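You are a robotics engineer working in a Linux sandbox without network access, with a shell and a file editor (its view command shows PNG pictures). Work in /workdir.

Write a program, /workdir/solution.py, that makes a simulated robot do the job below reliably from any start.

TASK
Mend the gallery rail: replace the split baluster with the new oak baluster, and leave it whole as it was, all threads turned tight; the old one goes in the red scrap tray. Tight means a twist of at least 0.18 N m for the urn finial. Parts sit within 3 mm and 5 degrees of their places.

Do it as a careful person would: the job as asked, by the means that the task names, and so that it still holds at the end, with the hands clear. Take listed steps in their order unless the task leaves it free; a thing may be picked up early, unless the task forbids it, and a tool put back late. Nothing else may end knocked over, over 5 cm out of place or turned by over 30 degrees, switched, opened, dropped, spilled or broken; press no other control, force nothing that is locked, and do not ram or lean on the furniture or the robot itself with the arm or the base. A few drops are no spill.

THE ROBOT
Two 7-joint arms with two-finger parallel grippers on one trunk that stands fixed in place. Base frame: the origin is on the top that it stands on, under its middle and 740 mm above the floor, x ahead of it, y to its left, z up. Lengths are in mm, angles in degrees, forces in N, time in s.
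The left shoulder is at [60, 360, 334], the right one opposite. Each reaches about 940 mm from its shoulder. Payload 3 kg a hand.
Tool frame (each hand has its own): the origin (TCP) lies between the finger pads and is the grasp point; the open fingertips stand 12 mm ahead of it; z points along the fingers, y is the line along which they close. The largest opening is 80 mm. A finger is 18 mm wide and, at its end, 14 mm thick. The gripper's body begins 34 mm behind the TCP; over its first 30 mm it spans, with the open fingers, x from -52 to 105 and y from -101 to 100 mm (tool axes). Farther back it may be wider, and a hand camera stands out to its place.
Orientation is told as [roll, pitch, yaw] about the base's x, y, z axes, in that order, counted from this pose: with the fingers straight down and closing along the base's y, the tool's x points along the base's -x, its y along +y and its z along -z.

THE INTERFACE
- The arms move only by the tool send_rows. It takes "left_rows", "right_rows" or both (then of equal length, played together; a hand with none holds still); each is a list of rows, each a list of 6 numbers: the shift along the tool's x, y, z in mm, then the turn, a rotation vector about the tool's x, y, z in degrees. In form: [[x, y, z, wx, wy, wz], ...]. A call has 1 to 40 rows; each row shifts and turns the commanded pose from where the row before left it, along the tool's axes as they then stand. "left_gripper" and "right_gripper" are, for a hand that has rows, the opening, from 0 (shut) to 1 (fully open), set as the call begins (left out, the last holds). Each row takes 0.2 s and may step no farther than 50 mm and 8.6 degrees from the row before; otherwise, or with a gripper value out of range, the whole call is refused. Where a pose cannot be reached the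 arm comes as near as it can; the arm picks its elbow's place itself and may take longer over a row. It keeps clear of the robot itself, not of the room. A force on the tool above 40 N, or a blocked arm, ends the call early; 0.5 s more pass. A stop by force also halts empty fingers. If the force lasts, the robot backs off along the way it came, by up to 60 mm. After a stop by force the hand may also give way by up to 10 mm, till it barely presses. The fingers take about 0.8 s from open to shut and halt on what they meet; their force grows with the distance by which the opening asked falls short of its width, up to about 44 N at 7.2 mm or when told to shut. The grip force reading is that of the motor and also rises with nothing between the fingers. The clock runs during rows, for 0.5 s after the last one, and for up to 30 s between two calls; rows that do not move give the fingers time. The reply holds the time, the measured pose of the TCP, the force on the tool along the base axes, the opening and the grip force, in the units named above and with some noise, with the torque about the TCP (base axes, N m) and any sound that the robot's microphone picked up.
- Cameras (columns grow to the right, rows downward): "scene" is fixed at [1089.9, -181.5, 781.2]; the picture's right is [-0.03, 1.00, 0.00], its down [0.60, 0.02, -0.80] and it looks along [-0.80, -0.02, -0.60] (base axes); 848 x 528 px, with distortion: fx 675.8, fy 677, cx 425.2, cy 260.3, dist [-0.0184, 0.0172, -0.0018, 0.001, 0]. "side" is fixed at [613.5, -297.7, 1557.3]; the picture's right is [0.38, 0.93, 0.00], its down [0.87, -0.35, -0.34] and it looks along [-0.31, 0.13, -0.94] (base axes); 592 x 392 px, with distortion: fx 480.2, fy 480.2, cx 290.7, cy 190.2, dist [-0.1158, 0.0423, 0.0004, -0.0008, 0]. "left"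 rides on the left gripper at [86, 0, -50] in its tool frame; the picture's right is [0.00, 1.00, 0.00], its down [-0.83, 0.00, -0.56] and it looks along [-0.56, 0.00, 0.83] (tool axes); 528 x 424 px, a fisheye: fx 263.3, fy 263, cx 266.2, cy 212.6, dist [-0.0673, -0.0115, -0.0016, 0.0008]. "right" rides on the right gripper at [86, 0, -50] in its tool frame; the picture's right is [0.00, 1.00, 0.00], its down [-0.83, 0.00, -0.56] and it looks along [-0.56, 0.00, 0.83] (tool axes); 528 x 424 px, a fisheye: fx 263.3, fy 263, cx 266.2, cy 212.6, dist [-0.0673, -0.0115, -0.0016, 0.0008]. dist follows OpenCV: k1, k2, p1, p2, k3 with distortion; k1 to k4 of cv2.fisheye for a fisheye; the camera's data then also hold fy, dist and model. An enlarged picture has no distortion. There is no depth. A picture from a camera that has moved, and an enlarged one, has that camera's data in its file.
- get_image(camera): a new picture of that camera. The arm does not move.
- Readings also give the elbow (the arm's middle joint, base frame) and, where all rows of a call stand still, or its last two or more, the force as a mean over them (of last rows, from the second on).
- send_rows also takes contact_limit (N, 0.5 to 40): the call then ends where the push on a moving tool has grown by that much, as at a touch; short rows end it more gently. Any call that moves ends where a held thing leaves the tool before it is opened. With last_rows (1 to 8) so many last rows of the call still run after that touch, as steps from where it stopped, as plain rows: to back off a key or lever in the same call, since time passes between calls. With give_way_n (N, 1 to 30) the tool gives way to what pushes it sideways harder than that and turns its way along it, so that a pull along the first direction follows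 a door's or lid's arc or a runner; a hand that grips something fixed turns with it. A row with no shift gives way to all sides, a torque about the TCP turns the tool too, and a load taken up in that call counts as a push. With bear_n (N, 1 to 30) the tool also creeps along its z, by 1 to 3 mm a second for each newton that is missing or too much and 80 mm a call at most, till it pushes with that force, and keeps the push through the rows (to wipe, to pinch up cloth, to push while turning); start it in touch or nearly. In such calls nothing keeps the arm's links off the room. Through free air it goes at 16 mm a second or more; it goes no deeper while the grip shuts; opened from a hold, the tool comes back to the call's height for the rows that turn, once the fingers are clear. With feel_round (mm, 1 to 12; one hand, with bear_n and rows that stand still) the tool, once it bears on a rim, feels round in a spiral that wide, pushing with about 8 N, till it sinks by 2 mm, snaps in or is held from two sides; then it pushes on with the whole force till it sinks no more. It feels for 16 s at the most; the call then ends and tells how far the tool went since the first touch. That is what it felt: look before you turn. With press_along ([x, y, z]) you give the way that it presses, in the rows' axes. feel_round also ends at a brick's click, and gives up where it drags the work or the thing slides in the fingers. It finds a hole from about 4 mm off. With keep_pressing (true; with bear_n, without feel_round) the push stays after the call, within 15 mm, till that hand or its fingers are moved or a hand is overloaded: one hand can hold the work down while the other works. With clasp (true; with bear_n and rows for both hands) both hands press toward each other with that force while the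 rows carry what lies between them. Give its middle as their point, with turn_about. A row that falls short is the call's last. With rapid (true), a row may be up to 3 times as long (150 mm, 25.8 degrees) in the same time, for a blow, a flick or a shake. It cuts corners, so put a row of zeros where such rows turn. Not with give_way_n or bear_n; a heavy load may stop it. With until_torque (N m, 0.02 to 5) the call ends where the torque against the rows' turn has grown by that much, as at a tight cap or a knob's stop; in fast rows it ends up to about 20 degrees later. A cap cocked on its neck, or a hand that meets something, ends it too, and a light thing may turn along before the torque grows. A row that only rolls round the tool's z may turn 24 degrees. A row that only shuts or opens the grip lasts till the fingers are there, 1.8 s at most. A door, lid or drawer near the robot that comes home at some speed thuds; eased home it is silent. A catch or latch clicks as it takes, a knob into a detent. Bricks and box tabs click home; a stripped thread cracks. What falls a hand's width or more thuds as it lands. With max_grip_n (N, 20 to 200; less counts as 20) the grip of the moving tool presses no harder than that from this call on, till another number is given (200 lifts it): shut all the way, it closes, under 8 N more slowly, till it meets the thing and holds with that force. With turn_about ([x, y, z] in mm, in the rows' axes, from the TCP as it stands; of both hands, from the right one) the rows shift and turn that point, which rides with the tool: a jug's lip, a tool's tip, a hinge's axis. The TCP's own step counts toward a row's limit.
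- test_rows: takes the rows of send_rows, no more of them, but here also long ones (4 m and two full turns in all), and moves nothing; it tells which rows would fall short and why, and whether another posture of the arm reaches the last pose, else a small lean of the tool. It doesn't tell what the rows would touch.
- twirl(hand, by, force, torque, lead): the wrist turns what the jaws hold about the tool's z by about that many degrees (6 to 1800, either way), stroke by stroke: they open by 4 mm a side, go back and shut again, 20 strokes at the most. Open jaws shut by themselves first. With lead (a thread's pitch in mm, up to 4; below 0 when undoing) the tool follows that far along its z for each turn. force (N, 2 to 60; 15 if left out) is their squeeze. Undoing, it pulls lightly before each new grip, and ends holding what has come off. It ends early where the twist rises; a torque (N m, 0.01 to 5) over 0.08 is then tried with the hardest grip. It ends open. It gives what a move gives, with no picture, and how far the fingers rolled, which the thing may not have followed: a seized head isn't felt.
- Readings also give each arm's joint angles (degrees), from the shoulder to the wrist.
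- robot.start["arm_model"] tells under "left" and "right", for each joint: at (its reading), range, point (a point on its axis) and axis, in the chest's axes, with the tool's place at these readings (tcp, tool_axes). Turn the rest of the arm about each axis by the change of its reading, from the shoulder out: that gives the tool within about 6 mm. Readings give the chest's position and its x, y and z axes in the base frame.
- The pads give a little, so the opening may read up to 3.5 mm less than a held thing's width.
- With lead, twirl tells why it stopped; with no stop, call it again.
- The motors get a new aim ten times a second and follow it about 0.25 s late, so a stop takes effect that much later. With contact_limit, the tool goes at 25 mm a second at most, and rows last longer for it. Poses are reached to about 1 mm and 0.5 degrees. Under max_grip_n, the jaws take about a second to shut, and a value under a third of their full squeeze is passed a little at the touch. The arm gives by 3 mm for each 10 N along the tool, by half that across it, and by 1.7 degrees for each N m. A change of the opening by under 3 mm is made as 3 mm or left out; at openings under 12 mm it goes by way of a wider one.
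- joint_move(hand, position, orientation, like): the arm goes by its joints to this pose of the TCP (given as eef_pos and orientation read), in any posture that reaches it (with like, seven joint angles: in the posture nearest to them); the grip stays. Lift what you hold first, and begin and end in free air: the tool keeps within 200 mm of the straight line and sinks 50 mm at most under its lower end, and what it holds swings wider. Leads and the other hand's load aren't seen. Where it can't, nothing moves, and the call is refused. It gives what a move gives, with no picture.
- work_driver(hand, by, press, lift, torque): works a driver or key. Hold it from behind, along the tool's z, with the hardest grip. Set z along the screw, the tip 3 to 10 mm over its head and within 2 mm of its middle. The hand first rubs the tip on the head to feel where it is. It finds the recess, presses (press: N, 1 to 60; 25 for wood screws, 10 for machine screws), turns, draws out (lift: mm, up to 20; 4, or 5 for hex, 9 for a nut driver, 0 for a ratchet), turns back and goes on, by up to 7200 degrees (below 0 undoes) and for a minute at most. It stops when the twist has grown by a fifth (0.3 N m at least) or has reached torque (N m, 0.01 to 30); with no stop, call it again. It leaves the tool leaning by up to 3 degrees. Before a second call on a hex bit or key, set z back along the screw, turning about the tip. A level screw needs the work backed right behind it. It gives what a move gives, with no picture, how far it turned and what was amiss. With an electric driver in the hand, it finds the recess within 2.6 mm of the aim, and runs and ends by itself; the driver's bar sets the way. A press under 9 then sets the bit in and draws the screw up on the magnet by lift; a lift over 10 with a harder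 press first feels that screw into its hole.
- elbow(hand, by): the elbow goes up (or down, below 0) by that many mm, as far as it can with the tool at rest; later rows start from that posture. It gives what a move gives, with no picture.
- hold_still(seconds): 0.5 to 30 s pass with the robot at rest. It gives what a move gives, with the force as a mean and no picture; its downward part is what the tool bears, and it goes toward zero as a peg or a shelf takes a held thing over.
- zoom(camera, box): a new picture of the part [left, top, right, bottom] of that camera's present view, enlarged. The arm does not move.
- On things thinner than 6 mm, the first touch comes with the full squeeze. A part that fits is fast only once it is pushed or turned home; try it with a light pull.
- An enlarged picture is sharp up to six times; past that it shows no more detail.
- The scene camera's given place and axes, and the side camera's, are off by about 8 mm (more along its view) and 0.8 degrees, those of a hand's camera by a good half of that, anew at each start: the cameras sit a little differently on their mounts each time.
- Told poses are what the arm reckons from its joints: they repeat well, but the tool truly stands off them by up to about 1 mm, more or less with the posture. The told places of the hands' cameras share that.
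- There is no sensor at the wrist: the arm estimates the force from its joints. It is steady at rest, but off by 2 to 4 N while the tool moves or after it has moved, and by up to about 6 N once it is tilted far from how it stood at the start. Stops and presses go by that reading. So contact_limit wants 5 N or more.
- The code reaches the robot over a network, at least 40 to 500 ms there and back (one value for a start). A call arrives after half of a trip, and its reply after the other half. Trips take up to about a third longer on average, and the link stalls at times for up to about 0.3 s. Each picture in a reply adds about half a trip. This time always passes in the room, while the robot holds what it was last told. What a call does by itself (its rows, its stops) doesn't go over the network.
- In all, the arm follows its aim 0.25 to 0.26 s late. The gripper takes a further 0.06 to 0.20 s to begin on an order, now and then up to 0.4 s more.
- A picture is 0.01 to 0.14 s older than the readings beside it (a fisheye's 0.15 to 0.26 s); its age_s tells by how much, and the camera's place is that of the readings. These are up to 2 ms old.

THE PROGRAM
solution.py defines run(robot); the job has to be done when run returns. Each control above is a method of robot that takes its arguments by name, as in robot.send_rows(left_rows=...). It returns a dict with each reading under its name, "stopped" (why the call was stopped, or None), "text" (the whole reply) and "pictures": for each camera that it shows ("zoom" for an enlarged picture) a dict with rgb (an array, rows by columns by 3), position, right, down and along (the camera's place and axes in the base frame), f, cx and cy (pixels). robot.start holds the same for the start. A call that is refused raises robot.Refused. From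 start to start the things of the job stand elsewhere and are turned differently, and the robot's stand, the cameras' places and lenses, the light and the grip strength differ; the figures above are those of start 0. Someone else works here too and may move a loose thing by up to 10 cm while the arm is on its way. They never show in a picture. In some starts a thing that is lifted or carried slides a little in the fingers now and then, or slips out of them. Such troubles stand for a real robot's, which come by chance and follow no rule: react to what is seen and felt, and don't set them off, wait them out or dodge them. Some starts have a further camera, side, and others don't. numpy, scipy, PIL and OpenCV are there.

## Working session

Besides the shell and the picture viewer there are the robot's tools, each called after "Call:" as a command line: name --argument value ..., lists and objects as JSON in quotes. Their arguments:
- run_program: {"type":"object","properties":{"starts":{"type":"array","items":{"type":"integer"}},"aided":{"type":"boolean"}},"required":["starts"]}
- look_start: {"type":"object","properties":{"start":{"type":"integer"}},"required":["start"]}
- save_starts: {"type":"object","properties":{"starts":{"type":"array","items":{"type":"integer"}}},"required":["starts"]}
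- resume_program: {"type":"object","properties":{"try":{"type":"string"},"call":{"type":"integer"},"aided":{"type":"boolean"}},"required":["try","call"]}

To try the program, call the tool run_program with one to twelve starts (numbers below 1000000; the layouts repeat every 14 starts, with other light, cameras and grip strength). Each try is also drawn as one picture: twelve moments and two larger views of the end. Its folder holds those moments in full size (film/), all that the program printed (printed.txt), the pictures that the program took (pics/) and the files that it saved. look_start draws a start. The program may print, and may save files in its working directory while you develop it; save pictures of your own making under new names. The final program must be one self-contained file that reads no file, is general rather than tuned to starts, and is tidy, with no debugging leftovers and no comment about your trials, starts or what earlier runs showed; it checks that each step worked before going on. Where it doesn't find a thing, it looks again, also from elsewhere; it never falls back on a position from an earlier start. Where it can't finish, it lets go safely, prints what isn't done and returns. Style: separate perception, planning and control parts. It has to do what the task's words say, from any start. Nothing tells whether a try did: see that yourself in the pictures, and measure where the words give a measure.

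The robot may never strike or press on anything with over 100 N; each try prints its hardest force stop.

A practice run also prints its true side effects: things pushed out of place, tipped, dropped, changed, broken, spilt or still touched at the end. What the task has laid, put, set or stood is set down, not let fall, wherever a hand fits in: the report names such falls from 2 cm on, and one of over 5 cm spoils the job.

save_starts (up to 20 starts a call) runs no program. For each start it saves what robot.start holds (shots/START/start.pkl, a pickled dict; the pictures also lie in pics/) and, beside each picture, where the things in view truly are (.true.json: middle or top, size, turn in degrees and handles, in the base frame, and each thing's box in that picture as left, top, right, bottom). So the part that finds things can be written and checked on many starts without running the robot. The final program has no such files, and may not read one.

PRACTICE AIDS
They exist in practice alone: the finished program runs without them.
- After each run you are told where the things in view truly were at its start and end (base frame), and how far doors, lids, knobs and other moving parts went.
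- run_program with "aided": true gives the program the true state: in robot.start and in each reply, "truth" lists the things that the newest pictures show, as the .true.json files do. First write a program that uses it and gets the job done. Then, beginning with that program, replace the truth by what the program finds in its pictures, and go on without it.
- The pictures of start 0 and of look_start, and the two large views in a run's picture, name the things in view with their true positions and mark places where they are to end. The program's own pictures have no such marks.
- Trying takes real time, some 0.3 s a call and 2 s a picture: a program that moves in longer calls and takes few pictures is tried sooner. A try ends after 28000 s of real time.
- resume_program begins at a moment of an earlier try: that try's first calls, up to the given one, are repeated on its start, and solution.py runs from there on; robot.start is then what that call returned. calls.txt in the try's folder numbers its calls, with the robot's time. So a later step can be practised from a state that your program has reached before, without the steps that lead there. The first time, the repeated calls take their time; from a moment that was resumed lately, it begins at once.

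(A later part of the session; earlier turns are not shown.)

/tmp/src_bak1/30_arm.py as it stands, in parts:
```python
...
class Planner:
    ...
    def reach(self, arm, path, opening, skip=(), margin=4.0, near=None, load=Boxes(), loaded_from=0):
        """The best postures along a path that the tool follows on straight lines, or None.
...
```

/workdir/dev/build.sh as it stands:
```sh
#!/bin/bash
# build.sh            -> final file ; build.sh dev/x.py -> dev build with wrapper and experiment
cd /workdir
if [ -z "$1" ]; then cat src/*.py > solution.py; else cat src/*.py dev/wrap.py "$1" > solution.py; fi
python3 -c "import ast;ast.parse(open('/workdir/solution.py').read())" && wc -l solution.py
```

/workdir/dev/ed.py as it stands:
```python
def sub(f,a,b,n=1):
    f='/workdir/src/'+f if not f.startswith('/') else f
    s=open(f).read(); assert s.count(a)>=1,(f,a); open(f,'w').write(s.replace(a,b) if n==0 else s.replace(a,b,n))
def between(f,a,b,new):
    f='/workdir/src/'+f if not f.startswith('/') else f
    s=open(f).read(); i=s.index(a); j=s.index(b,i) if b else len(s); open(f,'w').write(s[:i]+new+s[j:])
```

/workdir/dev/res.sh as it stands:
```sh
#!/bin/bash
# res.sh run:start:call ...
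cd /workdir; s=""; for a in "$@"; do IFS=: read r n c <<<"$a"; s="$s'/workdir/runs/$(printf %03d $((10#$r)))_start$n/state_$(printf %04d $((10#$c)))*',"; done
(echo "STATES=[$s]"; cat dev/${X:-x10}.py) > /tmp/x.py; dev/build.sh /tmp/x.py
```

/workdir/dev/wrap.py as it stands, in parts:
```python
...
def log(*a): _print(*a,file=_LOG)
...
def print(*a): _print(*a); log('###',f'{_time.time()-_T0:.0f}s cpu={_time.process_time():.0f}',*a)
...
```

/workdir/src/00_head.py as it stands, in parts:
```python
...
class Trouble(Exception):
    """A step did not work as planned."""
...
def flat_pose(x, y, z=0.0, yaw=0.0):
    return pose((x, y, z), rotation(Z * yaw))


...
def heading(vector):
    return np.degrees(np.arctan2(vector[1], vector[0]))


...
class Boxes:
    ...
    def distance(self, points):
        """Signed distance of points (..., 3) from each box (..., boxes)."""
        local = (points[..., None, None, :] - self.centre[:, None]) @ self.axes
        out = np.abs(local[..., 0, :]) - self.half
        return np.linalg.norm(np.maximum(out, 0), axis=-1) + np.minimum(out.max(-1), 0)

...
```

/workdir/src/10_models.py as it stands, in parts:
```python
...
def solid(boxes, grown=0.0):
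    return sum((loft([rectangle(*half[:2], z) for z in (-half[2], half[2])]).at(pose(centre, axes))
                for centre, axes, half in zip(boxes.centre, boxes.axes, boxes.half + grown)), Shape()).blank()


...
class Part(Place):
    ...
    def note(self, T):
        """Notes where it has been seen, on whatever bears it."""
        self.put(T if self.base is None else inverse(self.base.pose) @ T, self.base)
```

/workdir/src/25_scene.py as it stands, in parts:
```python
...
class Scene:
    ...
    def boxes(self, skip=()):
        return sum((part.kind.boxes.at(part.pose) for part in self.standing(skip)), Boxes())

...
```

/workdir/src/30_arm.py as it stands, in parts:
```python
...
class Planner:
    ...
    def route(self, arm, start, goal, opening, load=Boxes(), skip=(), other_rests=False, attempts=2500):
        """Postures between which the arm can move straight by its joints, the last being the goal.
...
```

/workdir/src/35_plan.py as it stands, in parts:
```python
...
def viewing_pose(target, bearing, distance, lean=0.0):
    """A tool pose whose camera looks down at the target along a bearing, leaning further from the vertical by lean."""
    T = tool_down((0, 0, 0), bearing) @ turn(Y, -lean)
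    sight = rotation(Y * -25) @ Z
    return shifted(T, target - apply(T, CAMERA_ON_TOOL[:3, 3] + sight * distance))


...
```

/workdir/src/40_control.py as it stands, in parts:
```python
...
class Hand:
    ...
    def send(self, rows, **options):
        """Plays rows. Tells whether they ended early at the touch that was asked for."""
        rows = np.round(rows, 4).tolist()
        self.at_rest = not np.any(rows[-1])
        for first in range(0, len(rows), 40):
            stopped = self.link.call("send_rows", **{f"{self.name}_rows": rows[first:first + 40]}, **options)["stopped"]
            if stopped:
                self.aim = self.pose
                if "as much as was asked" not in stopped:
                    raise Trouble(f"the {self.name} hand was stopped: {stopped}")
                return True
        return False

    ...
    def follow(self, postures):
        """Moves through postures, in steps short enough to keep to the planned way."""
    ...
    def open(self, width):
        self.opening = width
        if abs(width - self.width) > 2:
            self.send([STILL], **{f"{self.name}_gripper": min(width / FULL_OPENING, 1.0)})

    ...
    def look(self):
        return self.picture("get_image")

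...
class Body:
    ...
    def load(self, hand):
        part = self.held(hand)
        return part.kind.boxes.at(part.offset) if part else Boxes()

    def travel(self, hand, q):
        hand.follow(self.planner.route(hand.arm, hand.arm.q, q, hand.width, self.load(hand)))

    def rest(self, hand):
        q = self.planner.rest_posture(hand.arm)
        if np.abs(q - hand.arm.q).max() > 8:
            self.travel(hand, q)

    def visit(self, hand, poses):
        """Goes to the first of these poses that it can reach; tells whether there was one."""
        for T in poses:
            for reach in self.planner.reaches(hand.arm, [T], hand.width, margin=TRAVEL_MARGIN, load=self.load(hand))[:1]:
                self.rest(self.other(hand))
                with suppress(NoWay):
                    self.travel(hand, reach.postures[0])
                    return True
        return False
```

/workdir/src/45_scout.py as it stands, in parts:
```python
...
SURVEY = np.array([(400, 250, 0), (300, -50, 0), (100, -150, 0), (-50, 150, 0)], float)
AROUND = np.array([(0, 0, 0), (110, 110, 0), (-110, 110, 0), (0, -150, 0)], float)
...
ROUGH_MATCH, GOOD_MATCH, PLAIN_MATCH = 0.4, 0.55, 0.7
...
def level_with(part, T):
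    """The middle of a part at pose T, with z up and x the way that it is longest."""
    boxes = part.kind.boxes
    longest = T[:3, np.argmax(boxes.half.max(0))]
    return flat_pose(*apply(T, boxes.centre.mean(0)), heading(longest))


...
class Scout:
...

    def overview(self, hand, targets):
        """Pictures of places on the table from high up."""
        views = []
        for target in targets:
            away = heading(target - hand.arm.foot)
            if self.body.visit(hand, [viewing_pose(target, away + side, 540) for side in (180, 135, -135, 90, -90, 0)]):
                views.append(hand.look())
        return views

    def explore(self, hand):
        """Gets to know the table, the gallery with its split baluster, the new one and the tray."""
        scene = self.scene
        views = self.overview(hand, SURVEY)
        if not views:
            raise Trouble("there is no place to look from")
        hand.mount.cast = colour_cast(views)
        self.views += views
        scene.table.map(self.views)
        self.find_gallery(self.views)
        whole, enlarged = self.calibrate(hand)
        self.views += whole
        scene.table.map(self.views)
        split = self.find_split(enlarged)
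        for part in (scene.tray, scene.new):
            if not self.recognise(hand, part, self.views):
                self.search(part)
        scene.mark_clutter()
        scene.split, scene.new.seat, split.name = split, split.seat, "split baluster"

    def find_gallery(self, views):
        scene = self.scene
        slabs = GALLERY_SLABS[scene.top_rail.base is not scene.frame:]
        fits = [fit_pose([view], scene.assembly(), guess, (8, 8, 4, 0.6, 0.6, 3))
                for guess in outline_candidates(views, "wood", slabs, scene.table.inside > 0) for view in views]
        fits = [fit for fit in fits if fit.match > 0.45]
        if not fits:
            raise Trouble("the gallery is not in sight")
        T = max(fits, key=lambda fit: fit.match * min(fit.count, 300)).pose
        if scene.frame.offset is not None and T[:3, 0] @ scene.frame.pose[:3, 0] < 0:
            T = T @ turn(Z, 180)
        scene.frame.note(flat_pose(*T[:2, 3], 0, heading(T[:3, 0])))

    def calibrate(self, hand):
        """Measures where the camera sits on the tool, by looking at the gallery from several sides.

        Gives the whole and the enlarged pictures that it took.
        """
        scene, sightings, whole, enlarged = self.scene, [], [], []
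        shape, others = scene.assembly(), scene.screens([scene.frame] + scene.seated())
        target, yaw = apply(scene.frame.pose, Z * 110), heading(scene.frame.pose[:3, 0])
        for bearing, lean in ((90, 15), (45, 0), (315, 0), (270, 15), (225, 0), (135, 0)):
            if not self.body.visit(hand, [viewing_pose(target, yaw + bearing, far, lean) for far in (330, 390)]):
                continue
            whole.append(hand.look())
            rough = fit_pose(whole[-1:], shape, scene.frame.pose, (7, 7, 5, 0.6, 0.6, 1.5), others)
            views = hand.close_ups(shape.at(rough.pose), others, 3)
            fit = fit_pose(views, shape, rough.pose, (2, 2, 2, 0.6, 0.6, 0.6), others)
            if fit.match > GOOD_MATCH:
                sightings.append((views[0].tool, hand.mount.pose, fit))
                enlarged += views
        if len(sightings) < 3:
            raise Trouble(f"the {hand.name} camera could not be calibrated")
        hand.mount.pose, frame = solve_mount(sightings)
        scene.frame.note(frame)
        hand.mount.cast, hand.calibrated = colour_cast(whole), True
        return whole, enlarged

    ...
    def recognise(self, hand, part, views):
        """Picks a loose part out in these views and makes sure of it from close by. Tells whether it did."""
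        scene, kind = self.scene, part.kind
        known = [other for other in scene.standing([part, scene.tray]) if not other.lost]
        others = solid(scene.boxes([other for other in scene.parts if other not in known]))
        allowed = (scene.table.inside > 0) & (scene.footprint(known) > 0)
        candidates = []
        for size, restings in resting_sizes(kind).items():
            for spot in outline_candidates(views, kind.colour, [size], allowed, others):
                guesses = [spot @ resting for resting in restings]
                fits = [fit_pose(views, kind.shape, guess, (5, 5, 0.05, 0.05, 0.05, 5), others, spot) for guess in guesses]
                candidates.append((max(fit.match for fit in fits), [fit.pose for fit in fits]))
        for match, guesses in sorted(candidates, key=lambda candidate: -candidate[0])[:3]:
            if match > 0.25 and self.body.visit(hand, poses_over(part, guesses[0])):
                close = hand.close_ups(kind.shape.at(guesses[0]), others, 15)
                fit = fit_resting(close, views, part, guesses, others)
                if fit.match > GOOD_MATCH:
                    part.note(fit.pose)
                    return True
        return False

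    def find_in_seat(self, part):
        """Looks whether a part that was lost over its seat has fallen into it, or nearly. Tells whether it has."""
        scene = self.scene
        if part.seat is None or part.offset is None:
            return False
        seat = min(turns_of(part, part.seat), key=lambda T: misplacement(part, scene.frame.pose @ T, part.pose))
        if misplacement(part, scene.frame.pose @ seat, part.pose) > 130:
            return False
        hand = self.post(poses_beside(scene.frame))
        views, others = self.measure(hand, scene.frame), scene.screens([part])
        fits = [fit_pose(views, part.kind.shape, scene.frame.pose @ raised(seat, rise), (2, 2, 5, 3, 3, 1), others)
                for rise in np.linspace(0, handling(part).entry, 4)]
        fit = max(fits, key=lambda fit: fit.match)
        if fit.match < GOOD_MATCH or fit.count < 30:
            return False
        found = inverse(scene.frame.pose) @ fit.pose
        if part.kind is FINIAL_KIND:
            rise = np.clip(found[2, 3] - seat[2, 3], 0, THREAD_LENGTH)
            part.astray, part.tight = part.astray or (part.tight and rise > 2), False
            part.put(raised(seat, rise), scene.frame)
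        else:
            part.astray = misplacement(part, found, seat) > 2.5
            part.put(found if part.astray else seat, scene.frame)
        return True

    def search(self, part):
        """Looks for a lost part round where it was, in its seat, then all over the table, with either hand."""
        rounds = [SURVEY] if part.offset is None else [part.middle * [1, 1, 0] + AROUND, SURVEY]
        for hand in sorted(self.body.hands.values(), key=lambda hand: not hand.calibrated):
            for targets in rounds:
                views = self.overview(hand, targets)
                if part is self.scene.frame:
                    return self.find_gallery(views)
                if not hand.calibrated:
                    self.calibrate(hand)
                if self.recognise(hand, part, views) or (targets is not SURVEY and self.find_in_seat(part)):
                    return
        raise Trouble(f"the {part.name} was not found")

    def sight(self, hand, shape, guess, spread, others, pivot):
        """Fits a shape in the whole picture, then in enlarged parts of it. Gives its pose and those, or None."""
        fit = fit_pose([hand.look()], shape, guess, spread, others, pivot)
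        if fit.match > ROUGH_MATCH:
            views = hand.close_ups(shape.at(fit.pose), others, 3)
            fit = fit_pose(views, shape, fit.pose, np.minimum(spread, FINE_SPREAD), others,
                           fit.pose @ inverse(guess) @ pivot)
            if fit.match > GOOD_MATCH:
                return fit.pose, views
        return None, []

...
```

```bash
cd /workdir; sed -n '650,690p;752,770p' /tmp/l.txt | cut -c1-190; echo; sed -n '806,920p' /tmp/l.txt | grep -v "recognise" | cut -c1-190
```

```text
#1215 855s S l 9:[0,0,0,0,0,42] until_torque=0.3 p=[56,-220.5,213.4] o=[-0.1,-0.5,-109.6] F=[3.6,-1.1,0.3] M=[0.39,0.46,-0.18] w=33.8/33.1
#1216 856s S l 1:[0,0,0,0,0,0] gripper=0.7 p=[55.9,-220.6,213.4] o=[-0.1,-0.5,-109.6] F=[3.1,-1.2,-0.5] M=[0.3,0.24,-0.14] w=55.7/0.1
#1217 856s S l 3:[0,0,0,0,0,-41.8] p=[55.9,-220.5,213.3] o=[-0.1,-0.5,-67.2] F=[2.5,-1.1,-1.7] M=[0.28,0.13,-0.16] w=55.7/0.1
#1218 856s S l 1:[0.1,0.1,-0.1,-0.1,0.3,0.1] p=[55.9,-220.2,214.3] o=[0.1,-0.1,-67.4] F=[1.8,-1,-2] M=[0.24,0.1,-0.17] w=55.7/0.1
#1219 858s twirl l by=42.0 torque=0.3 p=[55.7,-220.3,214.2] o=[0.1,-0.1,-67.4] F=[2,-1.1,-2] M=[0.24,0.11,-0.19] w=33.6/32.8
 >> fingers rolled: 0.0 | strokes: 0 | stopped: the arm has no room for the strokes
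#1220 859s S l 2:[0,0,0,0,0,0] max_grip_n=200 gripper=0.0 p=[55.7,-220.3,214.2] o=[0.1,-0.1,-67.4] F=[1.9,-0.8,-2] M=[0.22,0.12,-0.18] w=33.6/32.4
#1221 862s S l 9:[0,0,0,0,0,42] until_torque=0.3 p=[56.2,-220.3,214.1] o=[0.1,-0.1,-109.7] F=[3,-0.1,-1.7] M=[0.19,0.06,-0.15] w=33.6/32.5
#1222 863s S l 1:[0,0,0,0,0,0] gripper=0.7 p=[56.2,-220.3,214] o=[0.1,-0.1,-109.7] F=[2.5,-0.3,-2.3] M=[0.22,0.05,-0.17] w=55.7/0.0
#1223 863s S l 3:[0,0,0,0,0,-42.1] p=[55.9,-220.4,214] o=[0,-0.2,-67.1] F=[2.3,-1.1,-0.9] M=[0.24,0.07,-0.18] w=55.7/0.1
#1224 863s S l 1:[-0.1,-0.1,0.8,0.1,-0.1,0.2] p=[55.6,-220.6,212.7] o=[0,-0.2,-67.4] F=[1.5,-1,-0.6] M=[0.24,0,-0.09] w=55.7/0.1
#1225 865s twirl l by=42.0 torque=0.3 p=[55.6,-220.6,212.7] o=[0,-0.2,-67.5] F=[1.4,-1.1,-0.6] M=[0.24,0.02,-0.09] w=34.1/34.0
 >> fingers rolled: 0.0 | strokes: 0 | stopped: the arm has no room for the strokes
#1226 866s S l 2:[0,0,0,0,0,0] max_grip_n=200 gripper=0.0 p=[55.6,-220.6,212.7] o=[0,-0.2,-67.5] F=[1.1,-1,-0.6] M=[0.23,-0.01,-0.09] w=34.1/32.9
#1227 868s S l 9:[0,0,0,0,0,42] until_torque=0.3 p=[56.1,-220.6,212.6] o=[0.1,-0.1,-109] F=[1.1,-1.5,-1.3] M=[0.27,0.07,0.07] w=34.1/33.1
#1228 869s S l 1:[0,0,0,0,0,0] gripper=0.7 p=[55.4,-220.6,212.6] o=[0.1,-0.1,-109.5] F=[2.7,-1.4,-1.6] M=[0.37,0.23,-0.18] w=55.9/0.0
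#1229 869s S l 3:[0,0,0,0,0,-42.2] p=[55.2,-220.8,212.3] o=[0,-0.2,-67.3] F=[1.7,-0.5,-1.2] M=[0.27,0,-0.2] w=55.9/0.0
#1230 869s S l 1:[0.1,0.5,-0.7,0.1,-0,0] p=[56.4,-220.9,213.6] o=[0,-0.2,-67.7] F=[1.4,-0.6,-1.7] M=[0.22,-0.03,-0.16] w=55.9/0.1
#1231 871s twirl l by=42.0 torque=0.3 p=[56.3,-220.2,213.6] o=[0,-0.2,-67.7] F=[1.6,-0.9,-0.8] M=[0.06,0.04,-0.05] w=34.1/32.7
 >> fingers rolled: 0.0 | strokes: 0 | stopped: the arm has no room for the strokes
#1232 872s S l 2:[0,0,0,0,0,0] max_grip_n=200 gripper=0.0 p=[56.3,-220.2,213.6] o=[0,-0.2,-67.6] F=[0.9,-1.3,0.1] M=[0.49,-0.28,-0.25] w=34.1/33.1
#1233 873s S l 9:[0,0,0,0,0,42] until_torque=0.3 p=[56.4,-220.1,213.6] o=[0,-0.2,-69.5] F=[1.3,-2,-1.3] M=[0.49,-0.25,-0.56] w=34.1/33.5
 >> stopped in row 2 (left hand): the torque grew by the amount asked
 TROUBLE the left hand was stopped: stopped in row 2 (left hand): the torque grew by the amount asked
### 873s cpu=86 Setback: the left hand was stopped: stopped in row 2 (left hand): the torque grew by the amount asked
#1234 873s S l 1:[0,0,0,0,0,0] gripper=0.7 p=[56.4,-220.2,213.5] o=[0,-0.2,-69] F=[1.4,-1.9,-1.5] M=[0.44,-0.1,-0.26] w=55.9/0.0
#1235 874s S l 2:[0,0,0,0,0,21.9] p=[55.9,-220.2,213.5] o=[0,-0.2,-91.3] F=[2.3,-1.1,-0.2] M=[0.28,0.18,-0.15] w=55.9/0.1
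#1236 874s S l 1:[0.1,0.3,-0.1,-0,-0.1,0] p=[56.7,-220.2,213.4] o=[0,-0.2,-91] F=[2.4,-1.1,0] M=[0.23,0.21,-0.12] w=55.9/0.0
#1237 875s S l 9:[-0.4,-0.6,-44.8,0,0,0] cl=15 p=[55.7,-219.5,259] o=[0,-0.2,-90.9] F=[1.6,-0.9,-2.9] M=[0.23,0.06,-0.22] w=55.9/0.0
=== SAVED 1237 find-the-finial
### 875s cpu=86 Step: find the finial
#1238 877s J l p=[127.1,-193.7,469.3] o=[-0.5,-17.5,-71.3] F=[3,-1,-1.4] M=[0.24,0.14,-0.34] w=55.9/0.1 q=[64,-12,18,116,1,58,11] dq=2
#1239 877s J l p=[152.6,-90.3,660.9] o=[-12.5,-33.7,-49.6] F=[3.7,-0.2,0] M=[0.01,0.08,-0.51] w=55.9/0.1 q=[62,-34,12,115,6,62,20] dq=0
#1240 J REFUSED it found no way there; nothing moved {'hand': 'left','position': [122.57946029678709,70.39498054026524,802.7132661298813],'orientation': [-36.4998692039858,-43.52045064056170
 TROUBLE J was refused: it found no way there; nothing moved
#1241 880s S l 24:[4.3,29.5,-214.9,7.1,-17.3,-14.8] cl=15 p=[122.8,69.9,802.5] o=[-36.4,-43.3,-23.3] F=[3.5,0.2,-0.1] M=[0.07,0.02,-0.65] w=55.9/0.1
#1242 881s J l p=[42.1,255.8,869.1] o=[-66.8,-44.4,3.6] F=[3.4,0.6,0.2] M=[0.08,-0.04,-0.68] w=55.9/0.1 q=[-22,-69,-16,106,76,119,2] dq=75
#1243 881s J l p=[20.8,179.5,832.9] o=[-44.7,-36.1,-10.4] F=[4.8,1.3,0.2] M=[0,0.15,-0.62] w=55.9/0.1 q=[13,-71,3,102,46,103,20] dq=0
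#1244 882s J l p=[-126.9,186.7,839.7] o=[-38.1,-55.7,-19.8] F=[4.9,1.5,-1.2] M=[0,0.08,-0.73] w=55.9/0.2 q=[51,-72,23,98,14,86,39] dq=2
#1245 882s J l p=[-224.4,133.1,778.9] o=[-11.2,-55.1,-42.8] F=[4.4,0.7,0.1] M=[0.02,0.21,-0.59] w=55.9/0.0 q=[65,-54,43,89,-6,95,56] dq=21
#1246 883s J l p=[-303.3,99.4,704.8] o=[10,-47.7,-61.5] F=[5.3,0.2,-0.1] M=[0.12,0.31,-0.58] w=55.9/0.0 q=[68,-29,68,78,-23,108,69] dq=39
#1290 914s J l p=[274.7,-157.8,324.3] o=[0,-25.1,148.4] F=[-0.6,-0.7,-0.1] M=[0.27,-0.06,-0.09] w=55.9/0.0 q=[16,25,56,97,-4,88,-138] dq=0
#1291 914s S l 1:[0,0,0,0,0,0] p=[274.8,-157.9,324.3] o=[0,-25.1,148.6] F=[-0.3,-0.7,-0.4] M=[0.28,-0.02,-0.1] w=55.9/0.1
 fit111 sight d=[ 0.81 -1.35 -1.85 -0.02 0.05 0.27] at=[145.13 -77.94 -0.52] yaw=58.68 m=0.67 n=469
 fit112 sight d=[-0.63 1.37 0.56 -0.81 -0.06 0.84] at=[143.65 -77.77 0.05] yaw=58.66 m=0.58 n=966
 fit113 find_in_seat d=[ 2.46 -0.98 2.53 -0.21 -1.54 -0.18] at=[ 55.46 -221.48 181.2 ] yaw=0.27 m=0.78 n=72
 fit114 find_in_seat d=[ 2.68 -0.84 0.46 0.15 -1.33 -0.05] at=[ 55.66 -221.34 181.36] yaw=0.39 m=0.80 n=71
 fit115 find_in_seat d=[ 3.24 -0.92 -1.55 -0.1 -1.5 -0.15] at=[ 56.2 -221.42 181.6 ] yaw=0.30 m=0.78 n=72
 fit116 find_in_seat d=[ 2.96 -0.79 -3.73 0.26 -0.84 -0.21] at=[ 55.93 -221.3 181.64] yaw=0.23 m=0.78 n=72
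=== SAVED 1294 tighten-the-finial
### 917s cpu=96 Step: tighten the finial
#1295 921s J l p=[201.7,-190.7,305.3] o=[-12.1,-7.3,-165] F=[1.9,-1.2,-1] M=[0.44,0.08,-0.11] w=55.9/0.0 q=[23,20,56,105,-9,76,-83] dq=1
#1296 921s J l p=[120.4,-209,288.8] o=[-3,3.1,-122] F=[3.7,-0.8,-1.2] M=[0.38,0.37,-0.13] w=55.9/0.1 q=[30,16,58,112,-14,64,-28] dq=1
#1297 922s J l p=[51.8,-219.8,276.8] o=[0.7,-0.6,-90] F=[2.2,-0.6,-0.9] M=[0.3,0.22,-0.17] w=55.9/0.0 q=[39,14,54,116,-14,56,11] dq=3
#1298 922s S l 1:[0,0,0,0,0,0] p=[51.9,-219.8,276.8] o=[0.7,-0.6,-90.1] F=[2.4,-0.4,-1.1] M=[0.27,0.22,-0.18] w=55.9/0.1
 fit117 sight d=[-0.32 -2.91 0.16 0.08 0.03 2.2 ] at=[145.92 -79.53 0.26] yaw=58.64 m=0.30 n=535
 TROUBLE the gallery base is not where it was
### 923s cpu=99 Setback: the gallery base is not where it was
=== SAVED 1299 find-the-gallery-base
### 923s cpu=99 Step: find the gallery base

#1321 946s J l p=[118.8,-209.2,288.3] o=[-2.7,2.8,-121] F=[2.7,-0.9,-1.5] M=[0.36,0.14,-0.23] w=55.9/0.1 q=[31,15,57,113,-13,63,-28] dq=2
#1322 946s J l p=[57.8,-222.3,282.6] o=[0.1,-0.3,-91.6] F=[3.9,0.4,-0.4] M=[0.16,0.27,-0.22] w=55.9/0.0 q=[56,10,36,115,-7,56,4] dq=1
#1323 946s S l 1:[0,0,0,0,0,0] p=[57.7,-222.5,281.5] o=[0.1,0,-91.5] F=[3.9,0.6,-0.5] M=[0.13,0.25,-0.22] w=55.9/0.1
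 fit134 sight d=[0.26 2.2 0.14 0.01 0.02 0.18] at=[143.98 -77.31 0.14] yaw=58.61 m=0.64 n=263
 fit135 sight d=[-0.37 -0.74 0.3 -0.15 0.2 0.02] at=[144.42 -78. 0.44] yaw=58.62 m=0.65 n=610
#1327 949s S l 1:[1.9,-0.8,23.6,0,-0.3,-0.2] p=[57.1,-220.2,258.4] o=[0.1,0,-91.5] F=[2.5,-0.8,-0.5] M=[0.3,0.26,-0.21] w=55.9/0.1
#1328 950s S l 1:[0,0,0,0,0,0] p=[56.9,-220.2,258.4] o=[0.1,0,-91.5] F=[2.4,-0.7,-0.4] M=[0.29,0.24,-0.22] w=55.9/0.0
 fit136 confirm d=[ 0.14 0.24 -0.05 0.01 -0. 0.05] at=[ 56.69 -220.48 183.03] yaw=-1.32 m=0.58 n=214
#1330 951s S l 10:[0,0,45,0,0,0] cl=9 p=[56.8,-220.7,213.2] o=[0.1,0,-91.5] F=[2.7,-0.5,0.9] M=[0.21,0.14,-0.04] w=55.9/0.0
#1331 951s test_rows l 9:[0,0,0,0,0,-32]
#1332 951s test_rows l 7:[0,0,0,0,0,24]
#1333 952s S l 2:[0,0,0,0,0,-24] p=[57.1,-220.6,213.3] o=[0.1,-0.2,-67] F=[3.7,-0.4,-1.3] M=[0.28,0.25,-0.23] w=55.9/0.1
#1334 954s twirl l by=42.0 torque=0.3 p=[56.9,-220.7,213.3] o=[0,-0.2,-67.5] F=[2.3,-0.6,-0.6] M=[0.45,-0.02,-0.27] w=33.8/32.9
 >> fingers rolled: 0.0 | strokes: 0 | stopped: the arm has no room for the strokes
#1335 955s S l 2:[0,0,0,0,0,0] max_grip_n=200 gripper=0.0 p=[56.9,-220.7,213.3] o=[0,-0.2,-67.5] F=[2.8,-1.4,-1.5] M=[0,0.4,-0.16] w=33.8/32.9
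#1336 956s S l 9:[0,0,0,0,0,42] until_torque=0.3 p=[56.9,-220.8,213.4] o=[0.1,-0.2,-68.9] F=[2.1,-1.3,0.2] M=[0.47,-0.14,-0.39] w=33.8/33.2
 >> stopped in row 2 (left hand): the torque grew by the amount asked
 TROUBLE the left hand was stopped: stopped in row 2 (left hand): the torque grew by the amount asked
### 956s cpu=111 Setback: the left hand was stopped: stopped in row 2 (left hand): the torque grew by the amount asked
#1337 956s S l 1:[0,0,0,0,0,0] gripper=0.7 p=[56.9,-220.7,213.4] o=[0.1,-0.2,-68.4] F=[1.9,-0.3,-0.3] M=[0.3,0.01,-0.13] w=55.7/0.1
#1338 957s S l 2:[0,0,0,0,0,22.5] p=[56.9,-220.8,213.3] o=[0.1,-0.2,-91.2] F=[3,-0.8,-0.4] M=[0.27,0.22,-0.27] w=55.7/0.0
#1339 957s S l 1:[-0,0,-0.1,0.1,-0.1,0.1] p=[56.7,-220.7,213.3] o=[0.1,-0.2,-90.9] F=[2.8,-0.9,-0.4] M=[0.28,0.21,-0.28] w=55.7/0.0
#1340 958s S l 9:[0.3,0,-44.7,0,0,0] cl=15 p=[56.4,-220.3,258.3] o=[0.1,-0.2,-90.9] F=[2.8,-0.5,-2] M=[0.15,0.12,-0.17] w=55.7/0.1
=== SAVED 1340 find-the-finial
### 958s cpu=111 Step: find the finial
#1341 960s J l p=[56.2,-220.3,259.2] o=[0.1,-0.2,-90.9] F=[3.3,-0.2,-1.2] M=[0.12,0.17,-0.09] w=55.7/0.0 q=[70,10,22,117,-5,53,3] dq=0
#1342 961s J l p=[127.4,-194.7,470.8] o=[-0.5,-17.6,-71] F=[3,-1.2,-0.7] M=[0.31,0.29,-0.32] w=55.7/0.0 q=[63,-12,19,116,1,58,11] dq=2
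#1343 961s J l p=[152.1,-90.6,661.9] o=[-12.4,-33.6,-49.6] F=[4.7,0,-0.7] M=[0.12,0.22,-0.55] w=55.7/0.0 q=[62,-34,12,114,6,63,20] dq=0
#1344 J REFUSED it found no way there; nothing moved {'hand': 'left','position': [122.28178181789971,70.0949456126823,802.6352698385849],'orientation': [-36.33041755149999,-43.57451797904869
 TROUBLE J was refused: it found no way there; nothing moved
#1345 964s S l 24:[4.6,30,-214.9,7.2,-17.3,-14.8] cl=15 p=[122.2,69.4,802.8] o=[-36.3,-43.7,-23.5] F=[4.8,-0.8,-1.2] M=[0.05,0.02,-0.67] w=55.7/0.0
#1346 965s J l p=[41.9,255.6,869.6] o=[-67,-44.6,3.7] F=[4.3,0.9,1.6] M=[0.28,-0.07,-0.9] w=55.7/0.1 q=[-22,-69,-16,106,76,119,2] dq=75
#1347 966s J l p=[20.5,178.7,833.1] o=[-44.2,-36.3,-10.7] F=[5,-1,-0.5] M=[0.1,0.07,-0.79] w=55.7/0.0 q=[13,-71,3,102,46,103,20] dq=0
#1348 967s J l p=[-126.9,186,839.9] o=[-37.8,-55.6,-19.9] F=[5.1,1,0.8] M=[0.17,0.07,-0.92] w=55.7/0.1 q=[50,-72,22,98,14,87,39] dq=1
#1349 967s J l p=[-166.6,162.2,818.2] o=[-27.4,-56.2,-29.1] F=[4.7,0.5,1.8] M=[0.13,0.07,-0.86] w=55.7/0.0 q=[48,-71,28,94,15,90,39] dq=1
#1350 967s J l p=[-239.1,82.4,735.6] o=[-8.8,-49,-41.1] F=[4.7,-0.5,0.5] M=[0.25,0.18,-0.63] w=55.7/0.0 q=[87,-29,48,87,-28,102,79] dq=50
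#1351 968s J l p=[-286.4,15.7,638.3] o=[5.2,-37.8,-47.6] F=[3.7,0.6,0.8] M=[0.14,0.17,-0.61] w=55.7/0.0 q=[50,-32,71,83,-8,102,72] dq=36
#1352 969s J l p=[-226.7,-35.5,577] o=[5,-22.8,-24.9] F=[3.8,-1.4,0] M=[0.09,0.17,-0.16] w=55.7/0.2 q=[31,-39,70,85,14,107,77] dq=11
#1353 969s J l p=[-175,-119,513.8] o=[2.8,-9.8,-9.1] F=[2.3,0.2,0.1] M=[0.07,0.11,-0.14] w=55.7/0.1 q=[6,-57,66,88,44,111,71] dq=11
#1354 970s J l p=[-84.7,-219.6,439.5] o=[0.2,-0.1,-0.4] F=[2.8,-0.8,-0.8] M=[0.21,0.22,-0.13] w=55.7/0.1 q=[-16,-68,68,89,66,111,66] dq=19
#1355 970s S l 1:[0,0,0,0,0,0] p=[-84.9,-219.5,439.6] o=[0.1,-0.2,-0.4] F=[3,-0.8,-0.9] M=[0.21,0.24,-0.13] w=55.7/0.1
 TRUTH oakbalus[87,-173,90]/59/0 oakbalus[116,-125,90]/59/0 urnfinia[57,-221,209]/1/0
#1357 974s J l p=[-215.1,-103.5,536.9] o=[18.1,-5.9,-80] F=[3.1,-2.4,-1.3] M=[0.34,0.06,-0.21] w=55.7/0.1 q=[13,-48,74,82,28,106,13] dq=7
#1358 975s J l p=[-278.1,10,659.1] o=[32.5,19,-149.7] F=[4,1.4,-2.1] M=[-0.05,0.09,-0.6] w=55.7/0.0 q=[37,-37,73,73,-1,109,-46] dq=5
#1359 975s J l p=[-279.5,162.5,751] o=[63.3,16.4,-123] F=[5.3,1.1,0.7] M=[0.06,0.07,-0.74] w=55.7/0.1 q=[43,-49,68,64,-23,125,-42] dq=16
#1360 976s J l p=[-171.7,170.7,828.9] o=[62.6,8.2,-120.9] F=[5.1,1,0.2] M=[0.04,0.09,-0.74] w=55.7/0.0 q=[55,-45,53,70,-30,119,-42] dq=9
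#1361 976s J l p=[-37.2,212.1,888.1] o=[60.1,-0.8,-119.6] F=[4.3,0.7,-0.2] M=[0.05,-0.02,-0.59] w=55.7/0.0 q=[52,-55,27,78,-19,107,-55] dq=1
#1362 977s J l p=[112.9,173.3,887] o=[52.2,0.2,-110.1] F=[4.6,-0.1,0] M=[0.04,0.13,-0.53] w=55.7/0.1 q=[52,-46,18,82,-25,103,-55] dq=1
#1363 977s J l p=[254.6,143.5,849.2] o=[45.3,6,-100.5] F=[4.7,1.2,-0.6] M=[-0.04,0.16,-0.54] w=55.7/0.1 q=[54,-35,10,85,-33,101,-55] dq=0
#1364 978s J l p=[391.9,67.1,741.3] o=[31.6,28.3,-104] F=[4.2,-0.4,-1.7] M=[0.21,-0.08,-0.17] w=55.7/0.0 q=[45,-16,12,85,-38,100,-67] dq=0
#1365 978s J l p=[359.9,-94.4,611.1] o=[-3.8,34.7,-165.5] F=[4,-1.2,-1.7] M=[0.18,0.15,-0.07] w=55.7/0.1 q=[40,-2,29,86,-34,95,-99] dq=3
#1366 979s J l p=[292,-195.1,490.2] o=[-16,12.3,145.5] F=[5.4,-1.2,-0.9] M=[0.25,0.32,-0.15] w=55.7/0.1 q=[30,11,50,86,-28,89,-132] dq=1
#1367 979s J l p=[198,-249.6,439.3] o=[-0.2,-0.1,102.6] F=[3.4,-0.8,-1.4] M=[0.4,0.36,-0.15] w=55.7/0.1 q=[22,26,70,86,-24,85,-165] dq=1
#1368 980s S l 1:[0,0,0,0,0,0] p=[198.4,-249.5,439.3] o=[-0.2,-0.1,102.8] F=[3.2,-0.7,-1.5] M=[0.39,0.35,-0.16] w=55.7/0.0
#1370 982s J l p=[76.8,-207.9,405] o=[3.7,-6.6,96.5] F=[2.8,-1.7,-1.7] M=[0.49,0.05,-0.11] w=55.7/0.0 q=[15,35,91,98,-29,88,-154] dq=0
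#1371 982s J l p=[-67.3,-234.4,446.8] o=[0.7,0.5,77.4] F=[3.5,-2.6,-0.1] M=[0.56,0.21,-0.25] w=55.7/0.0 q=[36,43,94,89,-43,93,-154] dq=2
#1372 982s J l p=[-86.2,-248.3,439.2] o=[0,-0.2,76.6] F=[3,-1.1,0.7] M=[0.31,0.15,-0.25] w=55.7/0.0 q=[43,44,90,84,-44,94,-154] dq=2
#1373 982s S l 1:[0,0,0,0,0,0] p=[-86.1,-248.2,439.4] o=[0,-0.1,76.6] F=[2.9,-1.2,0.5] M=[0.32,0.14,-0.24] w=55.7/0.0
#1375 984s J l p=[-15.3,-239.8,446.5] o=[0.2,0.1,172.2] F=[1.2,-1.6,-1.4] M=[0.25,-0.12,-0.33] w=55.7/0.1 q=[31,32,86,90,-32,87,-70] dq=2
#1376 985s J l p=[57.9,-227.9,439.4] o=[0.1,-0.2,-90.2] F=[1.3,-2.2,-0.6] M=[0.2,0.03,-0.23] w=55.7/0.2 q=[18,21,84,96,-21,82,15] dq=2
#1377 985s S l 1:[0,0,0,0,0,0] p=[57.7,-228,439.4] o=[0.1,-0.2,-90.3] F=[1.3,-2.2,-0.6] M=[0.21,0.03,-0.22] w=55.7/0.1
#1379 991s J l p=[211.2,-181.2,326.2] o=[5.6,5.9,-68.1] F=[2.1,-1.8,-2.5] M=[0.3,0.01,-0.19] w=55.7/0.1 q=[20,12,60,110,-16,72,17] dq=2
#1380 991s J l p=[358.2,-62.9,268.6] o=[9.3,6,-42.3] F=[2.2,-1.7,-2.5] M=[0.39,0.1,-0.17] w=55.7/0.1 q=[18,4,40,123,-11,63,21] dq=0
#1381 992s J l p=[450.9,98.9,247.1] o=[7.6,2.3,-15.2] F=[3.2,-2,-1.4] M=[0.41,0.18,-0.24] w=55.7/0.1 q=[17,-4,18,136,-6,53,24] dq=1
#1382 992s J l p=[470.8,260.1,231.5] o=[0,0.1,12.7] F=[3.3,-1.8,-0.8] M=[0.36,0.18,-0.17] w=55.7/0.0 q=[17,-13,-4,149,-1,44,27] dq=0
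#1383 993s S l 1:[0,0,0,0,0,0] p=[470.2,261.2,232] o=[-0.1,0,12.7] F=[2.8,-1.8,-0.8] M=[0.26,0.1,-0.17] w=55.7/0.1
 fit149 <genexpr> d=[-10.19 10.46 0. 0. -0. 2.17] at=[509.98 280.47 0. ] yaw=2.50 m=0.80 n=12
=== SAVED 1384 fit-the-finial
### 993s cpu=120 Step: fit the finial
 PLAN finial left scores -0.7 -1.2 to [ 56.93 -220.49 211.08] yaw 91 cpu 8
#1385 1004s J l p=[509.8,280.6,100.5] o=[-0.1,0.2,32.4] F=[2,-1.5,-0.4] M=[0.28,0.11,-0.18] w=55.7/0.1 q=[15,11,-4,146,3,23,40] dq=1
#1386 1004s S l 1:[0,0,0,0,0,0] p=[509.9,280.5,100.2] o=[-0.1,0.1,32.3] F=[1.5,-1.6,-0.4] M=[0.3,0.09,-0.16] w=55.7/0.2
 fit150 sight d=[-0.92 -0.36 0. 0.01 0.01 -0.03] at=[510.79 279.92 0.01] yaw=2.47 m=0.67 n=80
 fit151 sight d=[ 0.44 -0.39 0.04 0. 0. -0.37] at=[510.86 280.49 0.05] yaw=2.10 m=0.70 n=112
#1389 1005s S l 1:[-0.8,-0.5,25.1,-0,-0,0.3] p=[511.2,280.2,74.7] o=[-0.1,0.1,32.3] F=[1.9,-1.2,-0.8] M=[0.36,0.05,-0.1] w=55.7/0.0
#1390 1006s S l 1:[0,0,0,0,0,0] p=[511,280.3,74.8] o=[-0.1,0.1,32.3] F=[2,-1.3,-0.6] M=[0.37,0.06,-0.1] w=55.7/0.0
 fit152 confirm d=[-0.54 0.34 0. 0. 0.02 0.04] at=[510.5 279.96 0.05] yaw=2.14 m=0.67 n=93
#1392 1007s S l 9:[0,0,45,0,0,0] cl=9 p=[511,280.6,29.4] o=[-0.1,0.2,32.3] F=[3.1,-3.1,0.4] M=[0.5,0.17,-0.11] w=55.7/0.0
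#1393 1007s S l 2:[0,0,0,0,0,0] max_grip_n=200 gripper=0.0 p=[510.9,280.6,29.4] o=[-0.1,0.1,32.3] F=[3.2,-3.1,0.2] M=[0.5,0.18,-0.11] w=34.3/33.0
#1394 1008s S l 16:[0,-0,-80,0,0,0] cl=15 p=[510.6,280.7,109.8] o=[-0.1,0.1,32.3] F=[2.7,-2,-1.5] M=[0.42,0.12,-0.24] w=34.3/33.5
#1395 1009s S l 1:[0,0,0,0,0,0] p=[510.6,280.7,109.6] o=[-0.1,0.1,32.3] F=[2.6,-1.9,-1.4] M=[0.41,0.11,-0.24] w=34.3/32.7
 TRUTH urnfinia[510,281,108]/157/0
 fit153 sight d=[ 0.44 -0.45 0.68 0.13 0.53 0.04] at=[510.2 279.78 79.77] yaw=2.26 m=0.70 n=264
 fit154 sight d=[ 0.12 0.27 -0.4 -0.18 -0.53 0.14] at=[510.14 280.16 80.16] yaw=2.12 m=0.74 n=349
 HELD finial change [ 0.55 -0.18 0.08 -0.04 -0. 0.18] vs nominal [ 0.72 -0.18 -0.56 -0.04 -0.19 0.18] at [510.14 280.16 80.16]
#1398 1011s J l p=[482.6,106.8,134.8] o=[0,1.4,0.5] F=[2,-0.9,0] M=[0.21,0.09,-0.18] w=34.3/33.3 q=[24,11,6,138,-1,32,32] dq=0
#1399 1012s J l p=[386.7,-49.9,166.6] o=[-0.1,1.6,-31.3] F=[2,-1.5,-1.4] M=[0.46,0.05,-0.24] w=34.3/32.9 q=[34,12,18,131,-4,39,23] dq=1
#1400 1012s J l p=[237.1,-163.4,206.6] o=[-0.1,1.7,-62.1] F=[3.2,-1.7,-0.2] M=[0.34,0.09,-0.24] w=34.3/32.7 q=[43,12,28,124,-7,47,14] dq=0
#1401 1013s J l p=[90.7,-211.4,246.7] o=[0.9,1.2,-86.6] F=[6.8,2.1,1.5] M=[0.22,0.12,-0.26] w=34.3/33.1 q=[52,13,37,118,-10,53,8] dq=2
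 >> stops so far: 1,the hardest at 40 N | stopped (left hand): the force on the tool passed its limit at 40 N (the readings are from after the stop)
 TROUBLE the left arm was stopped: stopped (left hand): the force on the tool passed its limit at 40 N (the readings are from after the stop)
### 1013s cpu=130 Setback: the left arm was stopped: stopped (left hand): the force on the tool passed its limit at 40 N (the readings are from after the stop)
#1402 1037s J l p=[59.8,-216.7,257.3] o=[0.8,1.2,-92.1] F=[11.6,1.2,3.3] M=[0.51,-0.24,-0.23] w=34.3/33.3 q=[53,13,39,117,-11,55,6] dq=1
 >> stops so far: 1,the hardest at 40 N
#1403 1039s J l p=[147.7,-207.2,249.7] o=[-3.5,-0.7,-77.5] F=[2.9,-1.6,-2.4] M=[0.43,0.19,-0.06] w=34.3/33.3 q=[46,11,35,120,-4,50,6] dq=8
 >> stops so far: 2,the hardest at 46 N | stopped (left hand): the force on the tool passed its limit at 46 N (the readings are from after the stop)
 TROUBLE the left arm was stopped: stopped (left hand): the force on the tool passed its limit at 46 N (the readings are from after the stop)
#1404 1042s S l 40:[1.9,9.7,158.9,0,0,0] cl=7 p=[147.5,-208.3,196.8] o=[-3.5,-0.8,-77.3] F=[1.6,-2.2,-1.8] M=[0.38,0,-0.12] w=34.3/32.5
 >> stops so far: 2,the hardest at 46 N | stopped in row 16 (left hand): touch
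#1405 1043s S l 1:[0,0,0,0,0,0] gripper=0.7 p=[147.1,-208.1,196.9] o=[-3.4,-0.7,-77.4] F=[2.6,-3.1,-0.1] M=[0.47,0.15,-0.09] w=56.2/0.0
 >> heard: thud | stops so far: 2,the hardest at 46 N
#1406 1044s S l 9:[0,0,-45,0,0,0] cl=15 p=[148,-207.7,241.1] o=[-3.1,-0.8,-77.6] F=[2.7,-2,-0.1] M=[0.33,0.17,-0.16] w=56.2/0.0
 >> stops so far: 2,the hardest at 46 N
```

```bash
cd /workdir; cat > dev/tours.py <<'E'
import re,sys,glob
for d in sorted(glob.glob(f'/workdir/runs/{sys.argv[1]}_start*')):
    step='';out=[];n=0
    for l in open(d+'/log.txt'):
        if 'Step:' in l: step=l.split('Step:')[1].strip()[:14]
        m=re.search(r'#(\d+) .*joint_move (.).* p=\[([^]]*)\].* dq=(\d+)',l)
        if m:
            n+=1; p=[float(v) for v in m[3].split(',')]
            if int(m[4])>15 or p[0]<-60: out.append(f'{m[1]}{m[2]}:{step[:8]}:x{p[0]:.0f}z{p[2]:.0f}dq{m[4]}')
    print(d[-11:],n,len(out),' '.join(out[:9]))
E
python3 dev/tours.py 026
```

```text
026_start16 179 21 236r:take off:x-75z263dq1 237r:take off:x-170z237dq2 238r:take off:x-222z258dq1 239r:take off:x-204z216dq2 240r:take off:x-171z173dq2 241r:take off:x-119z137dq2 242r:take off:x-70z110dq1 254r:take off:x-70z83dq0 255r:take off:x-171z173dq2
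026_start17 215 0 
026_start18 241 1 440l:scrap th:x460z111dq24
026_start23 153 0 
026_start24 185 0 
026_start25 155 1 226r:take off:x329z222dq24
026_start27 100 0 
```

```bash
cd /workdir/dev; cat > /tmp/e.py <<'E'
from ed import *
sub('40_control.py','if "as much as was asked" not in stopped','if "asked" not in stopped')
between('40_control.py','    def travel(self','    def rest(self','''    def travel(self, hand, q, **options):
        hand.follow(self.planner.route(hand.arm, hand.arm.q, q, hand.width, self.load(hand), **options))

''')
sub('40_control.py','def visit(self, hand, poses):','def visit(self, hand, poses, **options):')
sub('40_control.py','self.travel(hand, reach.postures[0])','self.travel(hand, reach.postures[0], **options)')
between('45_scout.py','    def overview(self','    def explore(','''    def overview(self, hand, targets, **options):
        """Pictures of places on the table from high up."""
        views = []
        for target in targets:
            away = heading(target - hand.arm.foot)
            poses = [viewing_pose(target, away + side, 540) for side in (180, 135, -135, 90, -90, 0)]
            if self.body.visit(hand, poses, **options):
                views.append(hand.look())
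        return views

''')
sub('45_scout.py','''                if fit.match > GOOD_MATCH:
                    part.note(fit.pose)
''','''                middle = level_with(part, fit.pose)[:3, 3]
                if fit.match > GOOD_MATCH and fit.count > 60 and (scene.boxes(unknown).distance(middle) > 0).all():
                    part.note(fit.pose)
''')
sub('45_scout.py','''        others = solid(scene.boxes([other for other in scene.parts if other not in known]))
''','''        taken = scene.boxes([other for other in scene.parts if other not in known])
        others = solid(taken)
''')
sub('45_scout.py','scene.boxes(unknown).distance','taken.distance')
sub('45_scout.py','''    def find_in_seat(self, part):
        """Looks whether a part that was lost over its seat has fallen into it, or nearly. Tells whether it has."""''','''    def find_in_seat(self, part, within):
        """Looks whether a part that was lost within that distance of its seat is in it, or nearly. Tells whether it is."""''')
sub('45_scout.py','part.pose) > 130:','part.pose) > within:')
between('45_scout.py','    def search(self','    def sight(','''    def search(self, part):
        """Looks for a lost part where it was, round there, then all over the table, with either hand."""
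        if self.find_in_seat(part, 20):
            return
        rounds = [(SURVEY, 2500)] if part.offset is None else [(part.middle * [1, 1, 0] + AROUND, 20), (SURVEY, 2500)]
        for hand in sorted(self.body.hands.values(), key=lambda hand: not hand.calibrated):
            for targets, attempts in rounds:
                views = self.overview(hand, targets, attempts=attempts)
                if part is self.scene.frame:
                    if self.find_gallery(views):
                        return
                    continue
                if not hand.calibrated:
                    self.calibrate(hand)
                if self.recognise(hand, part, views) or (targets is not SURVEY and self.find_in_seat(part, 130)):
                    return
        raise Trouble(f"the {part.name} was not found")

''')
sub('45_scout.py','''        self.find_gallery(self.views)
''','''        if not self.find_gallery(self.views):
            raise Trouble("the gallery is not in sight")
''')
sub('45_scout.py','''    def find_gallery(self, views):
''','''    def find_gallery(self, views):
        """Picks the gallery out in these views. Tells whether it did."""
''')
sub('45_scout.py','''        if not fits:
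            raise Trouble("the gallery is not in sight")
''','''        if not fits:
            return False
''')
sub('45_scout.py','''        scene.frame.note(flat_pose(*T[:2, 3], 0, heading(T[:3, 0])))
''','''        scene.frame.note(flat_pose(*T[:2, 3], 0, heading(T[:3, 0])))
        return True
''')
E
PYTHONPATH=. python3 /tmp/e.py; grep -h -A1 "genexpr>" ../runs/02[5-7]_start*/log.txt | grep -oE "m=0\.(5[5-9]|[6-9][0-9]) n=[0-9]+" | sort -t= -k3 -n | head -12 | paste -sd' '; grep -n "stopped in\|stopped (" -h ../runs/02*/log.txt | sed -E 's/.*hand\): //; s/; the comm.*//' | sort | uniq -c
```

```text
m=0.80 n=12 m=0.83 n=445 m=0.80 n=503 m=0.74 n=563 m=0.72 n=568 m=0.71 n=571 m=0.70 n=573 m=0.72 n=575 m=0.75 n=575 m=0.72 n=576 m=0.72 n=577 m=0.72 n=577
    150 the force on the tool changed by as much as was asked
      3 the force on the tool passed its limit at 40 N (the readings are from after the stop)
      2 the force on the tool passed its limit at 46 N (the readings are from after the stop)
     21 the held thing left the tool
     12 the torque grew by the amount asked
```

```bash
cd /workdir; sed -i 's/fit.count > 60 and (taken/fit.count > 100 and (taken/' src/45_scout.py; dev/res.sh 26:18:691 26:27:399
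```

```text
2334 solution.py
```

Call:
resume_program --try "026_start18" --call 691 --aided true

```text
start 18: the program ran to its end; ended at 1783 s after 531 calls; force stops 0; side effects: none; picture: runs/028_start18/film.png
truly, at the start (base frame, mm): gallery base rail middle [143.0, -78.0, 95.0], turned 59.0 degrees; oak baluster middle [84.0, -174.0, 90.0], turned 59.0 degrees; oak baluster middle [113.0, -126.0, 90.0], turned 59.0 degrees; oak baluster middle [143.0, -78.0, 90.0], turned 59.0 degrees; oak baluster middle [381.0, -102.0, 11.0], turned 34.0 degrees; oak baluster middle [201.0, 17.0, 90.0], turned 59.0 degrees; molded top rail middle [143.0, -78.0, 173.0], turned 59.0 degrees; urn finial middle [55.0, -222.0, 209.0], turned 59.0 degrees; urn finial middle [230.0, 65.0, 209.0], turned 59.0 degrees; split baluster middle [172.0, -31.0, 90.0], turned 59.0 degrees; red scrap tray top [417.0, 106.0, 4.0], turned 45.0 degrees; red scrap tray middle [417.0, 106.0, 15.0], turned 45.0 degrees
truly, at the end (base frame, mm): gallery base rail middle [146.0, -78.0, 95.0], turned 58.0 degrees; oak baluster middle [87.0, -173.0, 90.0], turned 58.0 degrees; oak baluster middle [117.0, -125.0, 90.0], turned 58.0 degrees; oak baluster middle [146.0, -78.0, 90.0], turned 58.0 degrees; oak baluster middle [175.0, -30.0, 90.0], turned -122.0 degrees; oak baluster middle [205.0, 18.0, 90.0], turned 58.0 degrees; mortised sub rail middle [146.0, -78.0, 157.0], turned 58.0 degrees; molded top rail middle [146.0, -77.0, 173.0], turned 58.0 degrees; urn finial middle [58.0, -221.0, 209.0], turned 2.0 degrees; urn finial middle [234.0, 65.0, 209.0], turned 97.0 degrees; split baluster middle [417.0, 105.0, 15.0], turned 45.0 degrees; red scrap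 tray top [417.0, 106.0, 4.0], turned 45.0 degrees
state /workdir/runs/026_start18/state_0691* 0.8000000000000256
Step: scrap the split baluster
Step: fit the finial
Step: fit the finial
Step: check the result
The gallery rail is mended.
```

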